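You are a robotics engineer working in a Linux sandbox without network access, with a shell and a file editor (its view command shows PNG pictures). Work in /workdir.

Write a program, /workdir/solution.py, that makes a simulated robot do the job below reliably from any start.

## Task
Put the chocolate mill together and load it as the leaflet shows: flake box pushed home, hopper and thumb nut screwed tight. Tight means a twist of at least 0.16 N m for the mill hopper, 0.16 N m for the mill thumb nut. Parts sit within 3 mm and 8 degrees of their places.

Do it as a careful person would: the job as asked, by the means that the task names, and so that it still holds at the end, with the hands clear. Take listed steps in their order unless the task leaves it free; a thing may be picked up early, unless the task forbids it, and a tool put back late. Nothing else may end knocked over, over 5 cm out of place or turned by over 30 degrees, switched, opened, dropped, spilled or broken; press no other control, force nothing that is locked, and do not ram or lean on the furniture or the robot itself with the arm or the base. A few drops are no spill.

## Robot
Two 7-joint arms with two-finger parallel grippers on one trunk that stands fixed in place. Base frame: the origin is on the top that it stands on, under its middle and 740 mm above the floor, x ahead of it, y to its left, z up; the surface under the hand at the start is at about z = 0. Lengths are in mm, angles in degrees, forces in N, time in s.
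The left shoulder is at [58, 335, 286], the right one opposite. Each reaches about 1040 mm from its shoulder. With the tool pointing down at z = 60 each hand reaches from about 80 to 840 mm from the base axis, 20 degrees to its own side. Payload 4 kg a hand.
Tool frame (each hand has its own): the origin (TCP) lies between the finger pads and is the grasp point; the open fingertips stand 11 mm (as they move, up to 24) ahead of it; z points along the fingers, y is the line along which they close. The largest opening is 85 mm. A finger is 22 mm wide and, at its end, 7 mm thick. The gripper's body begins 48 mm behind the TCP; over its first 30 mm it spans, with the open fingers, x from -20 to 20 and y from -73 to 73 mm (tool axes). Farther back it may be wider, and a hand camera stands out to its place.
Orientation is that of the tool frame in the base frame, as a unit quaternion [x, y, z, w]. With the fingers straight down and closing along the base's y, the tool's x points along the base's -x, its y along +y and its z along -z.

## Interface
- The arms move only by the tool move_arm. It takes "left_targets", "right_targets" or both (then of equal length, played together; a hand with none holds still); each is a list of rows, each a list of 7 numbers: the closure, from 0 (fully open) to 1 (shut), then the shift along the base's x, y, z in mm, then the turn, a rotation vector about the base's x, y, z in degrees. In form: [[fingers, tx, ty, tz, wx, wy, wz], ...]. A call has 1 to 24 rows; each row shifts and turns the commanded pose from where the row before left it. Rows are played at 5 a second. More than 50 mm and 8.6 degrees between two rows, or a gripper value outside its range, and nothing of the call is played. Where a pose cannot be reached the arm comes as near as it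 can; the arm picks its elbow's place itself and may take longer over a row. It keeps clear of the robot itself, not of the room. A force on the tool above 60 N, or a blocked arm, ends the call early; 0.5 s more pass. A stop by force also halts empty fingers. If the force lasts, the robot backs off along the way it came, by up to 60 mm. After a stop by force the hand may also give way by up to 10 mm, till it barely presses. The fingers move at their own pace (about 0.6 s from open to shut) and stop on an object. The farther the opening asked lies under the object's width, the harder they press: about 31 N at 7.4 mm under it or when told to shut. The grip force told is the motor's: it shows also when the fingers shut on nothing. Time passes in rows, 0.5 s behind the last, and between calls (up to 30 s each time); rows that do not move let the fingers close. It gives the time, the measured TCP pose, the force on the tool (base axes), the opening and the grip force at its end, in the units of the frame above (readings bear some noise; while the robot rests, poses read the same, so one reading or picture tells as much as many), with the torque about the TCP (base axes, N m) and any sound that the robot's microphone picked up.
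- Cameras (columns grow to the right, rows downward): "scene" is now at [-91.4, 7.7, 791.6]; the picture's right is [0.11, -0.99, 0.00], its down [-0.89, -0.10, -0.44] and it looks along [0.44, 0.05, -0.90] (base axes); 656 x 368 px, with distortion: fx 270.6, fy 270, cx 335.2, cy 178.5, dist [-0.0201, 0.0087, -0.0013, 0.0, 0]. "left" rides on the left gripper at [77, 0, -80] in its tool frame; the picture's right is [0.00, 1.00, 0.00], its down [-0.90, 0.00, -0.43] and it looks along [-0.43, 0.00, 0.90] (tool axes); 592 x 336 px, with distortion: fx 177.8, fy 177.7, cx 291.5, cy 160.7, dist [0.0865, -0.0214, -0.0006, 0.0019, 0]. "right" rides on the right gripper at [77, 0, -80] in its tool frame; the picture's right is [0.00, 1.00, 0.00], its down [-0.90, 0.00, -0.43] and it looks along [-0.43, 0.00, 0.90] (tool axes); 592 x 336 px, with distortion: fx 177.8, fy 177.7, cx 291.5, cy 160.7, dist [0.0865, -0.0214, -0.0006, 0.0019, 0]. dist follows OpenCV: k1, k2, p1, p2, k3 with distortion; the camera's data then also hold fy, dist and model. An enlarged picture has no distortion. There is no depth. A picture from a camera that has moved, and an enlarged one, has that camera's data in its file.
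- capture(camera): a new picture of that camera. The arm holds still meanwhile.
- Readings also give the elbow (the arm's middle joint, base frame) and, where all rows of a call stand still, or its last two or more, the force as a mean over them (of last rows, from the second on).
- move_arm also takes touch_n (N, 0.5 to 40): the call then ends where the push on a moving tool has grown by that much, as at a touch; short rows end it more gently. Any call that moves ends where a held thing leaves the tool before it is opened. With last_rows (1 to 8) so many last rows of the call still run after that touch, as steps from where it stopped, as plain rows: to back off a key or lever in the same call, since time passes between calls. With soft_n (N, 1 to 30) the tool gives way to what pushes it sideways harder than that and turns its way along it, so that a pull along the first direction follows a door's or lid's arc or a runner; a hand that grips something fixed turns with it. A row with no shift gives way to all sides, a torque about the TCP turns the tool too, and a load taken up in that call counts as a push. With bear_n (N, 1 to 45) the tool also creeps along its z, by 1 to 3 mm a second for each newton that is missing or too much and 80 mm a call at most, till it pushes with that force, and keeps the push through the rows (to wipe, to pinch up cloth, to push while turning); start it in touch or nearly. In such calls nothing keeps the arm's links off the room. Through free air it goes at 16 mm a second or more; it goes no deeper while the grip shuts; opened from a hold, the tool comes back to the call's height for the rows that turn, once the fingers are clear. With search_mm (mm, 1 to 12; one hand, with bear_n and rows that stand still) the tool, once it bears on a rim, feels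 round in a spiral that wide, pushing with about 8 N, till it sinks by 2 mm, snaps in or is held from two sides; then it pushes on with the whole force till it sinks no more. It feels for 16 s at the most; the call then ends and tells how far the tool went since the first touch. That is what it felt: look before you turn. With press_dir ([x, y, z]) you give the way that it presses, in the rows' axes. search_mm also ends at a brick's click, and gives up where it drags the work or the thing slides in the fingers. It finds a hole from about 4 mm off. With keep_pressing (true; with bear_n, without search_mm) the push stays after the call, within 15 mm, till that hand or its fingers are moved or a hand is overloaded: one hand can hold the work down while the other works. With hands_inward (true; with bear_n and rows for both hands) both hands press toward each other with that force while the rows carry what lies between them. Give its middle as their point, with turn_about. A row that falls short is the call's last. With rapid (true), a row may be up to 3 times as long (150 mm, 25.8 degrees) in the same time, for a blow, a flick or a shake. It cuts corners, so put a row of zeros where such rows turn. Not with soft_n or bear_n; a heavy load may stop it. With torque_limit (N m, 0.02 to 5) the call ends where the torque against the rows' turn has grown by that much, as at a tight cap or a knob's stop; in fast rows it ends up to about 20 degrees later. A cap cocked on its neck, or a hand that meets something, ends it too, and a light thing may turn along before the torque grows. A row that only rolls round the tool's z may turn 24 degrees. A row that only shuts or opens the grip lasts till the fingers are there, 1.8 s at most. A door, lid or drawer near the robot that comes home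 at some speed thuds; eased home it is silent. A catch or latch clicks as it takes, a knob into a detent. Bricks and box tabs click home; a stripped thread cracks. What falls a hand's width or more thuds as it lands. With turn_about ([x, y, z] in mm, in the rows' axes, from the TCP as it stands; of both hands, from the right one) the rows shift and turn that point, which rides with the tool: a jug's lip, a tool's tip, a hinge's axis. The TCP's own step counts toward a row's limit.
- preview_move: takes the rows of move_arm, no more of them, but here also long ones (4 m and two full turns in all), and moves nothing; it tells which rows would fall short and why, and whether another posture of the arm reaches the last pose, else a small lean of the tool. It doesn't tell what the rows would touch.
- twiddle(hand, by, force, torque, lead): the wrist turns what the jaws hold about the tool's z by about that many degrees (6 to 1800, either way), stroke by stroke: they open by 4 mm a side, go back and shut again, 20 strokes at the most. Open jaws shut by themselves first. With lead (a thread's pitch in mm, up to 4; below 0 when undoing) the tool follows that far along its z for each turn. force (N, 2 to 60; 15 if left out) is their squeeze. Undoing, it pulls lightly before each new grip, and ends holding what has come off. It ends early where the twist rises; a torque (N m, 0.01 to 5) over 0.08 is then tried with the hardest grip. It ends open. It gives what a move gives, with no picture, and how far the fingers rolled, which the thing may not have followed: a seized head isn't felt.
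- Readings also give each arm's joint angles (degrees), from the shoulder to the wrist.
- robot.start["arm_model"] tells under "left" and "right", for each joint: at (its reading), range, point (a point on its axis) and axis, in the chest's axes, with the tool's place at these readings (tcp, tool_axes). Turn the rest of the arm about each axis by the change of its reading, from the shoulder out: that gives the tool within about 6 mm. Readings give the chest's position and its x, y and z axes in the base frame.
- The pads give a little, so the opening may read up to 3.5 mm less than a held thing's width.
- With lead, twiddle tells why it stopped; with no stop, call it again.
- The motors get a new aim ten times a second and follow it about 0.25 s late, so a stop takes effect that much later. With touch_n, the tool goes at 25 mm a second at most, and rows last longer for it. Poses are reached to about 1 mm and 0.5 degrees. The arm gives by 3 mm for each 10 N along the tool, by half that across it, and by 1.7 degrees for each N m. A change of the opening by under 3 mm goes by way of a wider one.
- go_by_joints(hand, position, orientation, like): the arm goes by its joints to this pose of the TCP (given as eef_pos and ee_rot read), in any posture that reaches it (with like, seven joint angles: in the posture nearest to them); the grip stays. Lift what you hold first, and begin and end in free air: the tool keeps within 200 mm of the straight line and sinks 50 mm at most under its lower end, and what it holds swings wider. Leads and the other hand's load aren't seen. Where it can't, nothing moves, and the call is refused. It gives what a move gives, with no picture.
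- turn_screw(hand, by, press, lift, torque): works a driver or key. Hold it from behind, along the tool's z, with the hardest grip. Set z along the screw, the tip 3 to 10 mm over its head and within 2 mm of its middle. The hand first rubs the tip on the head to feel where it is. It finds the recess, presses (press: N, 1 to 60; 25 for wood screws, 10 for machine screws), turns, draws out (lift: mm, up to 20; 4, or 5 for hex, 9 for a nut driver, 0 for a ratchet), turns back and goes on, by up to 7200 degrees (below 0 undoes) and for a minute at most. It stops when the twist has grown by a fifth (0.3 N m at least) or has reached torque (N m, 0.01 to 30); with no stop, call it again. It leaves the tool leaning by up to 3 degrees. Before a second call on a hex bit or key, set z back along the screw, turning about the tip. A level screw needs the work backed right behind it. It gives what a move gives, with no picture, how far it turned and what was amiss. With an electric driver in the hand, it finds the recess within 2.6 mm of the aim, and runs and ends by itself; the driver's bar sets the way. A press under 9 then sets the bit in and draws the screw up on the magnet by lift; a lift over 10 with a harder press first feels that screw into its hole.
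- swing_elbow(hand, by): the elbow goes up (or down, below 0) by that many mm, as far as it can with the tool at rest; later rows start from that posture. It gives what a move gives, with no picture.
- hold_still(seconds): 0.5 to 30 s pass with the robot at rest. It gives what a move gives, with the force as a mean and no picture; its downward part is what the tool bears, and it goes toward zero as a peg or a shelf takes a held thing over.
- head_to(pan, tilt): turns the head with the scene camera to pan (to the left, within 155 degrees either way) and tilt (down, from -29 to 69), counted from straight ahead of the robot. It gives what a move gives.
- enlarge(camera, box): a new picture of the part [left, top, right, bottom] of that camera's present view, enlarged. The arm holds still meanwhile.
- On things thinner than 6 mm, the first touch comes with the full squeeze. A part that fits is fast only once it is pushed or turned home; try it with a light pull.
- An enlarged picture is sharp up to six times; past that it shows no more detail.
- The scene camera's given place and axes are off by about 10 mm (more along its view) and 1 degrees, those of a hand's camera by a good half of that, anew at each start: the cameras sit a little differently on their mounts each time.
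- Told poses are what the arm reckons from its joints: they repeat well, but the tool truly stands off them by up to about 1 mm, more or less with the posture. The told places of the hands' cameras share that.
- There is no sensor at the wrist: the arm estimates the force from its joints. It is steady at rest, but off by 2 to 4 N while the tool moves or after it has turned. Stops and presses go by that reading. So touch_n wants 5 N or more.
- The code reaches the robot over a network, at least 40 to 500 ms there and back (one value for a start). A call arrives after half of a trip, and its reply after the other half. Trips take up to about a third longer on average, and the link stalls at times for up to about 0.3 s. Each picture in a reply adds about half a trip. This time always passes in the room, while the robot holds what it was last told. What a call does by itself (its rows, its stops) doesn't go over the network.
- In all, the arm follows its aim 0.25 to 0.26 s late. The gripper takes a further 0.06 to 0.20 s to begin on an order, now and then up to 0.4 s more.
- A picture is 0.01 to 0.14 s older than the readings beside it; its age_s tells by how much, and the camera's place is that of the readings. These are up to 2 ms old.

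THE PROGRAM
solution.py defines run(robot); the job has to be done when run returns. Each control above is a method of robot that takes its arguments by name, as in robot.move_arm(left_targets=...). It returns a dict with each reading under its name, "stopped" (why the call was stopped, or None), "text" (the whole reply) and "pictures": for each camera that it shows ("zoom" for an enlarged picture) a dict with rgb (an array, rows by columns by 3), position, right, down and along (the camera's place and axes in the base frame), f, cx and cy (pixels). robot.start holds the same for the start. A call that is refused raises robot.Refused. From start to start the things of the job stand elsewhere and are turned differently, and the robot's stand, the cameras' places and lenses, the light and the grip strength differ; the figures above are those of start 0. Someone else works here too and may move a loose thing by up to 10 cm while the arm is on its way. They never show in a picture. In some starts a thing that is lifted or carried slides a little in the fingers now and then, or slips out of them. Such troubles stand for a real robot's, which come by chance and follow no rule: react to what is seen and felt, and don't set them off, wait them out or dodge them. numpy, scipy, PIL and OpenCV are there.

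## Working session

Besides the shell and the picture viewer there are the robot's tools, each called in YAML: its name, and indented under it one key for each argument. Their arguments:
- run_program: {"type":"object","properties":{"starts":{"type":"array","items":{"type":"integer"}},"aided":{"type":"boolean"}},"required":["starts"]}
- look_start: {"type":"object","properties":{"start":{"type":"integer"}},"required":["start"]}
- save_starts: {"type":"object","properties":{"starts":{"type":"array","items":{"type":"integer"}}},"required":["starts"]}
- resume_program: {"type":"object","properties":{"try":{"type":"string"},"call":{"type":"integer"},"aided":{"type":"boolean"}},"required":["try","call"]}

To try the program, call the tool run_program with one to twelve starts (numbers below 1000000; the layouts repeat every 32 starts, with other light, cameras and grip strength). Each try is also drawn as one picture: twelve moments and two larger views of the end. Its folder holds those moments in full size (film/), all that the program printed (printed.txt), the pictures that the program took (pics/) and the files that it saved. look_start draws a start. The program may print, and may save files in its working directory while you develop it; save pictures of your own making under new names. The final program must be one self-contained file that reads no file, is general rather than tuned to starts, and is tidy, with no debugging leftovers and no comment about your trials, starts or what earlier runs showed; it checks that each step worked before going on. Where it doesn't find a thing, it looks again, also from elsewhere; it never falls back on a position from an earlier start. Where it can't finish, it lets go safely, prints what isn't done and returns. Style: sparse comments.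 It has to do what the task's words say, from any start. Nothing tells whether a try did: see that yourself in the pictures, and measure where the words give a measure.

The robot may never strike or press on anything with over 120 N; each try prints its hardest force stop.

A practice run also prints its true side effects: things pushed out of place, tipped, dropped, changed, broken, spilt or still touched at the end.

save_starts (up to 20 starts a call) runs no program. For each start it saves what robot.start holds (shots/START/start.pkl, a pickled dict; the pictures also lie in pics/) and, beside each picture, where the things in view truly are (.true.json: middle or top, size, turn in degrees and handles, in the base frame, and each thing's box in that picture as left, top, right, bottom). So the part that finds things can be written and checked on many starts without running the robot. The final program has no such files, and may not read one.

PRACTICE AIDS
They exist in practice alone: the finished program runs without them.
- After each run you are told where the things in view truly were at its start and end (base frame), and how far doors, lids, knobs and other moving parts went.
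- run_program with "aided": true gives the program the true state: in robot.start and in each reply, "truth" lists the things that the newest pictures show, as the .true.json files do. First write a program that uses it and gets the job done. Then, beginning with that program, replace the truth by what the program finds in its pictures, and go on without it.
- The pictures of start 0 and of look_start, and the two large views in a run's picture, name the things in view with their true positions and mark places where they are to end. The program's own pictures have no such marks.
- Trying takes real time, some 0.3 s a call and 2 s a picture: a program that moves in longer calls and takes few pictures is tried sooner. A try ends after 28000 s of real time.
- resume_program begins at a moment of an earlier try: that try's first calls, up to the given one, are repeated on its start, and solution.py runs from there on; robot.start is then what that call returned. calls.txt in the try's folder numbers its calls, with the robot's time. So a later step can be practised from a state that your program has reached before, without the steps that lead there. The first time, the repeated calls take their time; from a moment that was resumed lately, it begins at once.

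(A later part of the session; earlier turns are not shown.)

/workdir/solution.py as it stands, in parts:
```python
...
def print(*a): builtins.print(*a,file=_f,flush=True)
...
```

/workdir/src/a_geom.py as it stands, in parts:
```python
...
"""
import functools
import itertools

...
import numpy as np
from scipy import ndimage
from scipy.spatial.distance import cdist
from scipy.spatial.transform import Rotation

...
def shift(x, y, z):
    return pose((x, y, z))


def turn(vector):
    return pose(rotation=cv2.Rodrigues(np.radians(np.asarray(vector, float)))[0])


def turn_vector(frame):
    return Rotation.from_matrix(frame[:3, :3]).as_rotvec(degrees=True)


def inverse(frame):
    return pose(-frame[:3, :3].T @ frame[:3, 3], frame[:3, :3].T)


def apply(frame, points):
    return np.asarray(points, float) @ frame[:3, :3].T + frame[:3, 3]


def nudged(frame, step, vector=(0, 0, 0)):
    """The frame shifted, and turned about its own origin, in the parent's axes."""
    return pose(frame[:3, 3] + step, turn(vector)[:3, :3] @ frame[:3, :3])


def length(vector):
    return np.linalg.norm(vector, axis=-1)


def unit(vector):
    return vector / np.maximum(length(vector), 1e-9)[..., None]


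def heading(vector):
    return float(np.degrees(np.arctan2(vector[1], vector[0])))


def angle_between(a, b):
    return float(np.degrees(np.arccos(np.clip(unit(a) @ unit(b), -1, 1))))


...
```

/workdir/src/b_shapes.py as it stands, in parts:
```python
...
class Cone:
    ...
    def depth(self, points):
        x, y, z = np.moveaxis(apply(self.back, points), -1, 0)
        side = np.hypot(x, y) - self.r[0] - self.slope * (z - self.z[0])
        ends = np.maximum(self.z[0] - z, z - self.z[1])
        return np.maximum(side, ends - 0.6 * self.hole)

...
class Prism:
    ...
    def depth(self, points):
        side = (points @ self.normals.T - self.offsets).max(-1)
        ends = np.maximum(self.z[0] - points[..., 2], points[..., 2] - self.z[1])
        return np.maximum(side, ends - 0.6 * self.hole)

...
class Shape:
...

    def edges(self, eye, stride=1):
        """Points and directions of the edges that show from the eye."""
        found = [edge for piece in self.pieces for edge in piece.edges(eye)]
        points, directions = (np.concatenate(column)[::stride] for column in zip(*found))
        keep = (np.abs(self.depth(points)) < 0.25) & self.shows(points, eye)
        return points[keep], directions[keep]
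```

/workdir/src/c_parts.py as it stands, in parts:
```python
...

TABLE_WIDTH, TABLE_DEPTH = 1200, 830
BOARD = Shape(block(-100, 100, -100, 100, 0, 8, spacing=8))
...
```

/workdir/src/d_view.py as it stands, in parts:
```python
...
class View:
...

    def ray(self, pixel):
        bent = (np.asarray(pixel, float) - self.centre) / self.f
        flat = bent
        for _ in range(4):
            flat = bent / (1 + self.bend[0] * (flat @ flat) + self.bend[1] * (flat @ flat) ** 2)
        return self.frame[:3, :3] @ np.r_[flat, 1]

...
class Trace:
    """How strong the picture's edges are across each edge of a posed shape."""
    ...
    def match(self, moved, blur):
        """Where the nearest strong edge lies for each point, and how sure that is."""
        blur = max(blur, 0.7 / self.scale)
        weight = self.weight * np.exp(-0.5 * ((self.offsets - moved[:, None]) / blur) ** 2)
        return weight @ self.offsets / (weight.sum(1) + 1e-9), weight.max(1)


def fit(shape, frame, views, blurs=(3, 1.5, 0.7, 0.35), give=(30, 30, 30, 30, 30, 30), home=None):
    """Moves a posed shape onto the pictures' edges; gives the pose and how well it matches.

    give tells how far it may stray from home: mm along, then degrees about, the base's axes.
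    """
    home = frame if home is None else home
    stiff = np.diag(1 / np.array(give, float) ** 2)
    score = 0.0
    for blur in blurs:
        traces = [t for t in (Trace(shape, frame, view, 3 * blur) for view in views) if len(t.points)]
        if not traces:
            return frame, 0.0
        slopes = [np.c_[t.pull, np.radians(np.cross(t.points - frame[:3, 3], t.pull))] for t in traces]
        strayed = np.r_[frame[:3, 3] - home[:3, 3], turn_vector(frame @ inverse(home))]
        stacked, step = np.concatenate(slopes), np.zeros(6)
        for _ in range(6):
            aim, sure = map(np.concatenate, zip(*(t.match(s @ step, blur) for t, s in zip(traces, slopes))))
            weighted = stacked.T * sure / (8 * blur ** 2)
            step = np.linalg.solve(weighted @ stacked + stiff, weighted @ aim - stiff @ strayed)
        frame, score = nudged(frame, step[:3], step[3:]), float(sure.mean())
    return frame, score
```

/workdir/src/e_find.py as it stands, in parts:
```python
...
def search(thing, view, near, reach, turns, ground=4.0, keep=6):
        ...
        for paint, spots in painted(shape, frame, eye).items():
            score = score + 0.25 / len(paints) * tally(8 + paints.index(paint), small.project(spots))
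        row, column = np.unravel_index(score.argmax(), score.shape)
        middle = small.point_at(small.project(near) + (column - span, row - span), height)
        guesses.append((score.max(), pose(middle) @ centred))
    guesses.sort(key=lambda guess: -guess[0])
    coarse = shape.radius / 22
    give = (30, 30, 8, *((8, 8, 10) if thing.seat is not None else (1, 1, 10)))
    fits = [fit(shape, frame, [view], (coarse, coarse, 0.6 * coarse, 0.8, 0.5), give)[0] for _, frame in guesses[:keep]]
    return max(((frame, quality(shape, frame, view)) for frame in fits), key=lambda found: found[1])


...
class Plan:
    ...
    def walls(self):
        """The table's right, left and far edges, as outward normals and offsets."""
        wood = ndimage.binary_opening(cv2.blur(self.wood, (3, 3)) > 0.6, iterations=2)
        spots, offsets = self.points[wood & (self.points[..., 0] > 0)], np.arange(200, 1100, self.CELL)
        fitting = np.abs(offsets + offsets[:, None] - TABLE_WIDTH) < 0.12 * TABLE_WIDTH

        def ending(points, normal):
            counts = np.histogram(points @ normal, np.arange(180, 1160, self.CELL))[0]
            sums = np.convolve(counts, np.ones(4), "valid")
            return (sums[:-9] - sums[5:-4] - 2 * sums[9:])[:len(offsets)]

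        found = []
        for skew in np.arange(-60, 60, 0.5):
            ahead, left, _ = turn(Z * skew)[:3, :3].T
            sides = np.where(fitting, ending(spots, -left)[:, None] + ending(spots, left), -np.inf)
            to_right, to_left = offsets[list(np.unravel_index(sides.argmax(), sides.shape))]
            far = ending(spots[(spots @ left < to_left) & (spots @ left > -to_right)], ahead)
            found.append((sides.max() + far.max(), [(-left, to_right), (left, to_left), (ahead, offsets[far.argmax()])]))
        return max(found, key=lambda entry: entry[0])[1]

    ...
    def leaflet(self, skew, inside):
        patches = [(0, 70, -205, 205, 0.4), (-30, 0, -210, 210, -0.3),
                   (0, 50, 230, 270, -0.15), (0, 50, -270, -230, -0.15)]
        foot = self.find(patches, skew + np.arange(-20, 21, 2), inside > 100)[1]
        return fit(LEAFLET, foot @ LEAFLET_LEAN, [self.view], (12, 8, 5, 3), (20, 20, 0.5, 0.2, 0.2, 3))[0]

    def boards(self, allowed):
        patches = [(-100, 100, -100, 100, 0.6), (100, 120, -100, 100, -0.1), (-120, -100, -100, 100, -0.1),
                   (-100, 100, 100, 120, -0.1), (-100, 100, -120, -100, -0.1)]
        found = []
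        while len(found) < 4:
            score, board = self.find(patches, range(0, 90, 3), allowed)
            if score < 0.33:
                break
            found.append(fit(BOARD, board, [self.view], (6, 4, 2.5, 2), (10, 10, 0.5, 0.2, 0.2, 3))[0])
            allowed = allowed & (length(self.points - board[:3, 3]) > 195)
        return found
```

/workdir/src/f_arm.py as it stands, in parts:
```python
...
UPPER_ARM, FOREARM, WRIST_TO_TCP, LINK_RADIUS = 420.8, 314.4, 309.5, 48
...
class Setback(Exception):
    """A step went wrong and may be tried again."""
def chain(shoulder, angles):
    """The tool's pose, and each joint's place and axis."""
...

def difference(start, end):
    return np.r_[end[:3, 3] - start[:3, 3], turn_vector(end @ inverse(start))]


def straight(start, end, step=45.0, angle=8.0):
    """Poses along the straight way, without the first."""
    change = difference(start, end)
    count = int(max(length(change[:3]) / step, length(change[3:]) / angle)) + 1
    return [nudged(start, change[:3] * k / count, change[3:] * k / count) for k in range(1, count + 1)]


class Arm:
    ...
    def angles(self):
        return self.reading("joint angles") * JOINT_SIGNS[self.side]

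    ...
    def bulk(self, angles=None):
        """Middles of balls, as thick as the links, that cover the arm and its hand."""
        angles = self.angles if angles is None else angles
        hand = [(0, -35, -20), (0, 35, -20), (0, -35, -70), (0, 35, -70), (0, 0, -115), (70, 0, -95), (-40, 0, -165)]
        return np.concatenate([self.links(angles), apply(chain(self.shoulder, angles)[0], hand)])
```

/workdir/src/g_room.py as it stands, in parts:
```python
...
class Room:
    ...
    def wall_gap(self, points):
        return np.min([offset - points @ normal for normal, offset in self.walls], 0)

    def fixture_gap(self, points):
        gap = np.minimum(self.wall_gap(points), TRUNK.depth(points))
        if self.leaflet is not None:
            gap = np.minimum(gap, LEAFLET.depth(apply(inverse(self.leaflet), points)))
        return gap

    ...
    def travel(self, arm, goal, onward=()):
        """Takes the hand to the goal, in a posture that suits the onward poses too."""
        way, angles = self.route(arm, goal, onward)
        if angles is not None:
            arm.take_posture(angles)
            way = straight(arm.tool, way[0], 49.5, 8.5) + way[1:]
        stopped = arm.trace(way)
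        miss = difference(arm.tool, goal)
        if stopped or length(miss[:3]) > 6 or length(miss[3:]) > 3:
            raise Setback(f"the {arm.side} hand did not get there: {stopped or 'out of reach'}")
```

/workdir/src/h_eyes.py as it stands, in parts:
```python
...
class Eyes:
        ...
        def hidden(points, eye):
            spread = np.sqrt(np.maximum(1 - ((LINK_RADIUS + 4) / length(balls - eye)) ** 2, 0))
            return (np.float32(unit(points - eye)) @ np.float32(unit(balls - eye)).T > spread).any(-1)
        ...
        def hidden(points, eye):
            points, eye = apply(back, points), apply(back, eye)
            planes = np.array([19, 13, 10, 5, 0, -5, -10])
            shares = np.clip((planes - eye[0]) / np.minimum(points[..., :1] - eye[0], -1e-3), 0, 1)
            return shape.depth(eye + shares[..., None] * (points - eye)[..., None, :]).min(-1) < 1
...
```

View /workdir/tmp/a.png

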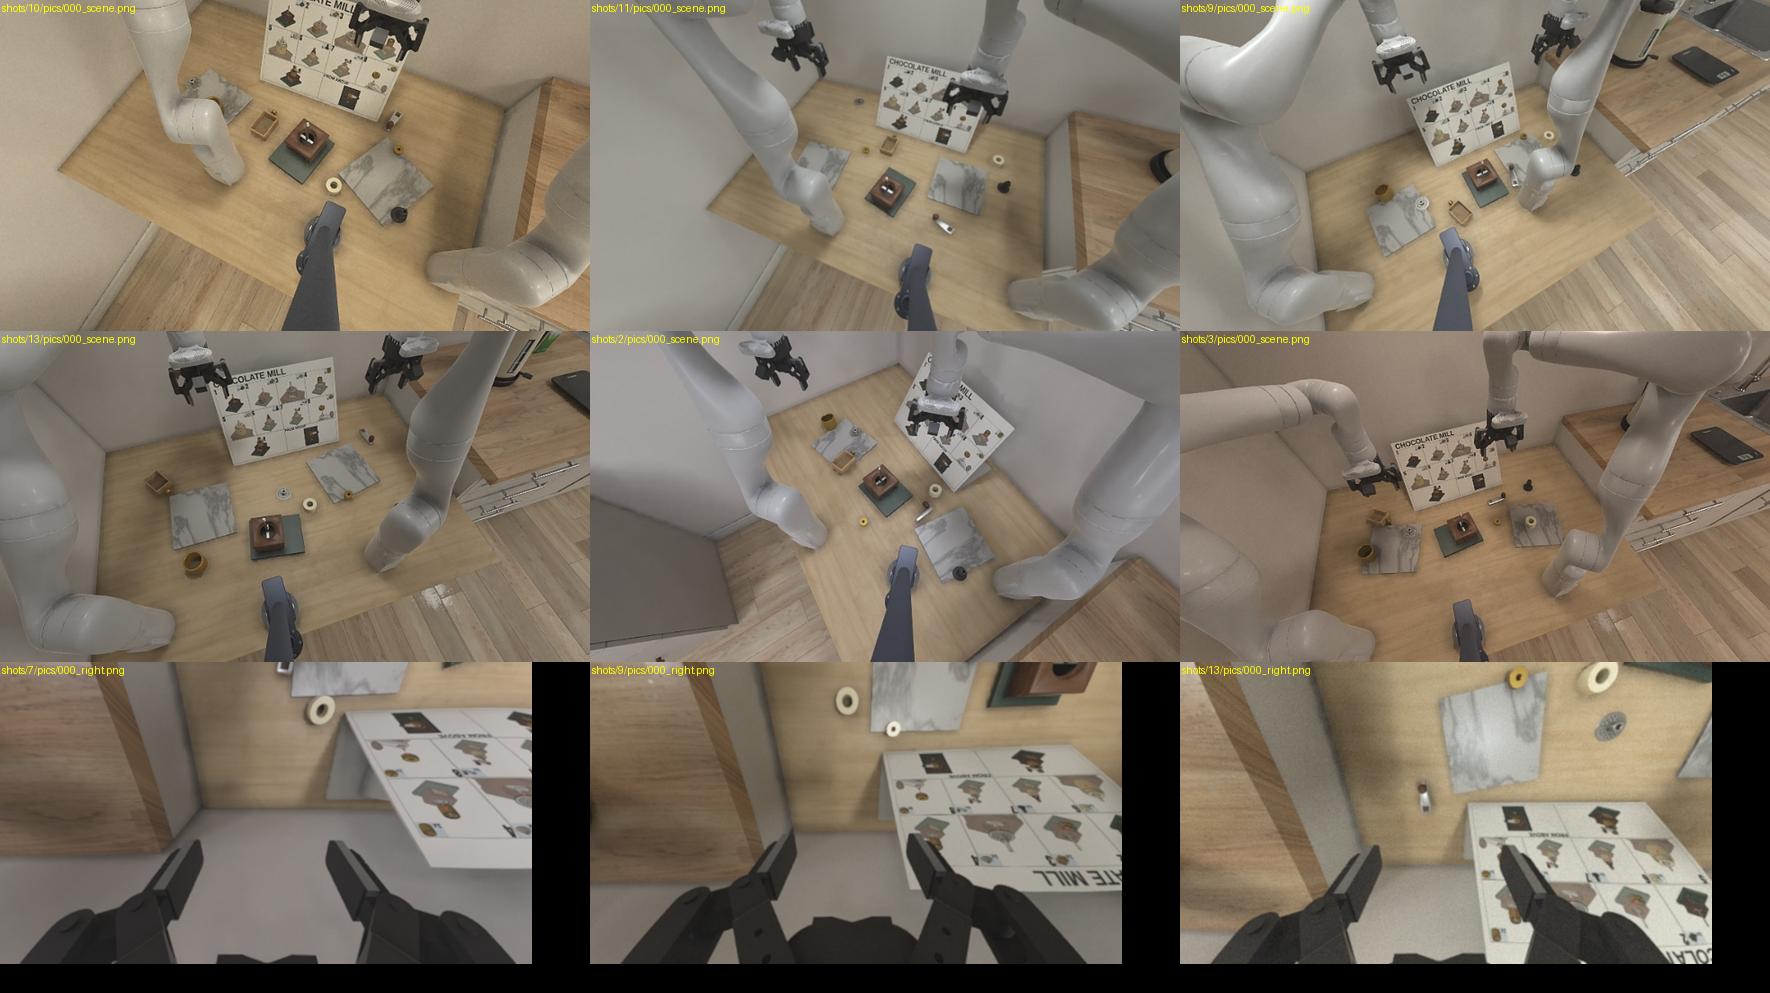

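View /workdir/runs/005_start8/film.png

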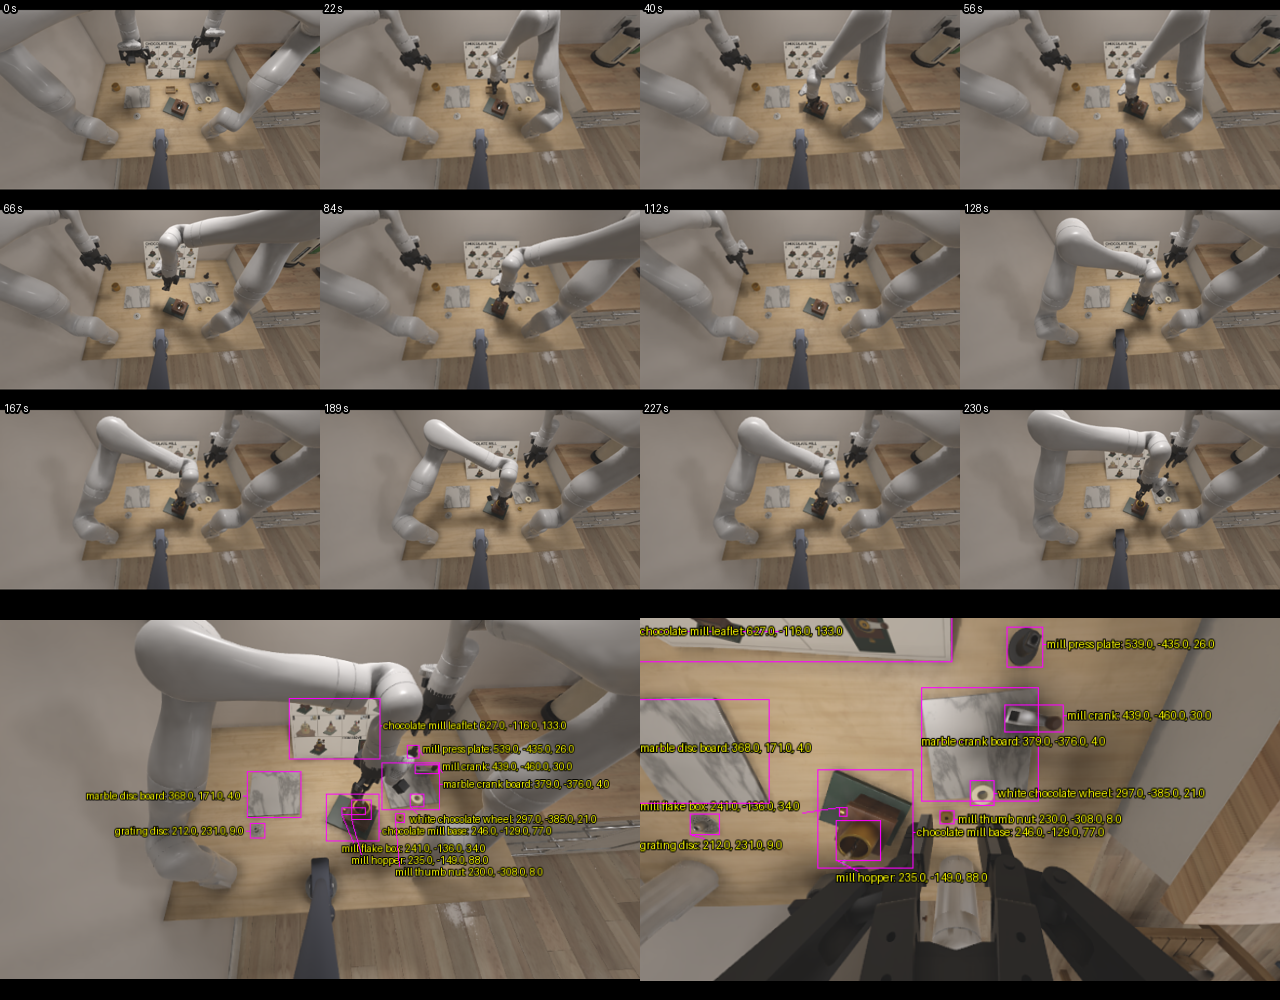

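```bash
cd /workdir && python3 - <<'E'
def sub(f,a,b,n=1):
    s=open(f).read(); assert a in s,(f,a); open(f,'w').write(s.replace(a,b) if n==0 else s.replace(a,b,n))
sub('src/a_geom.py','import functools\n','import copy\nimport functools\n')
sub('src/a_geom.py','from scipy import ndimage\n','from scipy import ndimage\nfrom scipy.optimize import least_squares\n')
sub('src/b_shapes.py','''    def edges(self, eye, stride=1):''','''    def hides(self, points, eye):
        """Whether it stands between the eye and these points of something else."""
        toward = unit(eye - points)
        nearest = ((self.middle - points) * toward).sum(-1, keepdims=True)
        reach = np.maximum(nearest + np.linspace(-1, 1, 28) * self.radius, 3)
        return self.depth(points[..., None, :] + toward[..., None, :] * reach[..., None]).min(-1) < 0.7

    def edges(self, eye, stride=1):''')
sub('src/d_view.py','''    def ray(self, pixel):''','''    def past(self, things):
        """The same picture, leaving out what these things hide."""
        posed = [(thing.shape, inverse(thing.frame)) for thing in things]
        view = copy.copy(self)
        view.hidden = lambda points, eye: np.any(
            [self.hidden(points, eye)] + [shape.hides(apply(back, points), apply(back, eye)) for shape, back in posed], 0)
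        return view

    def ray(self, pixel):''')
s=open('src/d_view.py').read()
a=s.index('def fit(shape')
s=s[:a]+'''def fit(shape, frame, view, blurs, give, home=None):
    """Moves a posed shape onto the picture's edges.

    give tells how far it may stray from home: mm along, then degrees about, the base frame's axes.
    """
    home = frame if home is None else home
    stiff = np.diag(1 / np.array(give, float) ** 2)
    for blur in blurs:
        trace = Trace(shape, frame, view, 3 * blur)
        if not len(trace.points):
            break
        slopes = np.c_[trace.pull, np.radians(np.cross(trace.points - frame[:3, 3], trace.pull))]
        strayed, step = difference(home, frame), np.zeros(6)
        for _ in range(6):
            aim, sure = trace.match(slopes @ step, blur)
            weighted = slopes.T * sure / (8 * blur ** 2)
            step = np.linalg.solve(weighted @ slopes + stiff, weighted @ aim - stiff @ strayed)
        frame = nudged(frame, step[:3], step[3:])
    return frame


def reconcile(shape, sightings, mount):
    """The pose on the table and the camera's mount that agree best with all sightings, and the mm left over.

    A sighting is the tool's pose, the view, and the shape's pose in that view.
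    """
    rays = []
    for tool, view, frame in sightings:
        points = Trace(shape, frame, view, 1).points
        rays.append((tool, apply(inverse(frame), points), apply(inverse(view.frame), points)))

    def unpack(values):
        return shift(*values[:2], 0) @ turn(Z * values[2]), nudged(mount, values[3:6], values[6:])

    def misses(values):
        placed, mounted = unpack(values)
        return np.concatenate([np.cross(apply(inverse(tool @ mounted) @ placed, points), unit(seen))
                               for tool, points, seen in rays]).ravel()

    result = least_squares(misses, np.r_[frame[:2, 3], heading(frame[:3, 0]), np.zeros(6)])
    return *unpack(result.x), float(np.sqrt(3 * np.mean(result.fun ** 2)))


'''
open('src/d_view.py','w').write(s)
sub('src/f_arm.py','''def difference(start, end):
    return np.r_[end[:3, 3] - start[:3, 3], turn_vector(end @ inverse(start))]


''','')
sub('src/a_geom.py','''def length(vector):''','''def difference(start, end):
    """The shift and the turn that lead from one pose to another."""
    return np.r_[end[:3, 3] - start[:3, 3], turn_vector(end @ inverse(start))]


def close(first, second, distance, angle):
    change = difference(first, second)
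    return length(change[:3]) < distance and length(change[3:]) < angle


def length(vector):''')
sub('src/e_find.py','fit(shape, frame, [view], (coarse, coarse, 0.6 * coarse, 0.8, 0.5), give)[0]','fit(shape, frame, view, (coarse, coarse, 0.6 * coarse, 0.8, 0.5), give)')
sub('src/e_find.py','[self.view], (12, 8, 5, 3), (20, 20, 0.5, 0.2, 0.2, 3))[0]','self.view, (12, 8, 5, 3), (20, 20, 0.5, 0.2, 0.2, 3))')
sub('src/e_find.py','[self.view], (6, 4, 2.5, 2), (10, 10, 0.5, 0.2, 0.2, 3))[0])','self.view, (6, 4, 2.5, 2), (10, 10, 0.5, 0.2, 0.2, 3)))')
sub('src/g_room.py','''        return np.min([offset - points @ normal for normal, offset in self.walls], 0)''','''        gaps = [offset - points @ normal for normal, offset in self.walls]
        gaps[0] = gaps[0] + np.clip(points[..., 2] - COUNTER_HEIGHT, 0, COUNTER_FREE)
        return np.min(gaps, 0)''')
sub('src/c_parts.py','TABLE_WIDTH, TABLE_DEPTH = 1200, 830','TABLE_WIDTH, TABLE_DEPTH, COUNTER_HEIGHT, COUNTER_FREE = 1200, 830, 180, 140')
sub('src/e_find.py','''        fitting = np.abs(offsets + offsets[:, None] - TABLE_WIDTH) < 0.12 * TABLE_WIDTH
''','''        unlikely = (np.maximum(np.abs(offsets + offsets[:, None] - TABLE_WIDTH) - 30, 0) / 8) ** 2
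''')
sub('src/e_find.py','''np.where(fitting, ending(spots, -left)[:, None] + ending(spots, left), -np.inf)''','''ending(spots, -left)[:, None] + ending(spots, left) - unlikely''')
sub('src/g_room.py','''        miss = difference(arm.tool, goal)
        if stopped or length(miss[:3]) > 6 or length(miss[3:]) > 3:
            raise Setback(f"the {arm.side} hand did not get there: {stopped or 'out of reach'}")
''','''        if stopped or not close(arm.tool, goal, 6, 3):
            raise Setback(f"the {arm.side} hand did not get there: {stopped or 'out of reach'}")

    def resting_posture(self, arm):
        """Joints that hold the hand high, out to its own side as far as the walls allow."""
        def cost(angles):
            gap = self.fixture_gap(arm.bulk(angles)[20:]).min()
            return abs(angles[0] - 35 * np.sign(arm.shoulder[1])) + max(0, LINK_RADIUS + 60 - gap)
        return min((np.array([way, 5, 0, 55, 0, 108, 0.0]) for way in range(-45, 46, 5)), key=cost)

    def park(self, arm):
        rest = chain(arm.shoulder, arm.rest)[0]
        if not close(arm.tool, rest, 8, 4):
            self.travel(arm, rest)
''')
E
cat > tools/build.py <<'E'
import sys,glob,re
src=''.join(open(f).read() for f in sorted(glob.glob('/workdir/src/*.py')))
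if len(sys.argv)==1: src=''.join(l for l in src.splitlines(True) if not l.rstrip().endswith('#D'))
open('/workdir/solution.py','w').write((src+'\n\n'+''.join(open(f).read() for f in sys.argv[1:])).rstrip()+'\n')
E
cat > tools/dev.py <<'E'
import pickle as _pk, time as _time, traceback as _tb
_out=[]; _log=[]; _state={'clock':0,'truth':{}}
np.set_printoptions(precision=2,suppress=True,linewidth=200)
def note(*a): _out.append(f"{_state['clock']:6.1f} "+' '.join(f'{v:.2f}' if isinstance(v,float) else str(v) for v in a))
def P(T): return 'None' if T is None else f"{T[:3,3]} yaw {heading(T[:3,0]):.1f} tilt {angle_between(T[:3,2],Z):.1f}"
def keep(tag,thing,view,**k):
    _log.append(dict(kind='keep',tag=tag,name=thing.name,frame=thing.frame,cam=view.frame,wood=view.wood,pic=_state['pic'],call=_state['call'],**k))
class Rec:
    def __init__(s,r): s.r=r; s.start=r.start; s.Refused=r.Refused; s.n=0; _log.append(dict(kind='start',reply=r.start))
    def __getattr__(s,name):
        def f(**k):
            s.n+=1; t=_time.time()
            try: r=getattr(s.r,name)(**k)
            except s.Refused as e: note('   #',s.n,name,'REFUSED',e); _log.append(dict(kind='refused',name=name,args=k,text=str(e))); raise
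            _state['clock']=r.get('clock',_state['clock']); _state['call']=s.n
            if r.get('pictures'): _state['pic']=len(_log)
            _log.append(dict(kind='call',n=s.n,name=name,args=k,reply=r,real=_time.time()-t))
            h=k.get('hand') or ('left' if 'left_targets' in k else 'right' if 'right_targets' in k else None)
            if h:
                ex=[l[:110] for l in r['text'].split('\n') if not l.startswith(('clock','left_','right_','chest','head','left joints','right joints','truth'))]
                o={a:b for a,b in k.items() if a not in('left_targets','right_targets','hand','position','orientation','like')}
                note('   #',s.n,name[:4],h[0],len(k.get(h+'_targets',[])),o or '',r[h+'_eef_pos'],'F',r[h+'_wrist_force'],'Mz',r[h+'_moment'][2],'w',r[h+'_grip_width'],r[h+'_grasp_force'],'J',np.round(r[h+'_joint angles']).astype(int).tolist(),ex or '')
            return r
        return f
_run=run
def run(robot):
    t=_time.time(); c=_time.process_time()
    try: _run(Rec(robot))
    except Exception: note(_tb.format_exc()); print(_tb.format_exc()[-700:])
    finally:
        print('real',round(_time.time()-t),'cpu',round(_time.process_time()-c),'began',_time.strftime('%H:%M:%S',_time.gmtime(t)))
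        open('out.txt','w').write('\n'.join(_out)+'\n'); _pk.dump(_log,open('log.pkl','wb'))
E
df -h /workdir | tail -1
```

```text
/dev/vda        252G  1.5G   80G   2% /
```

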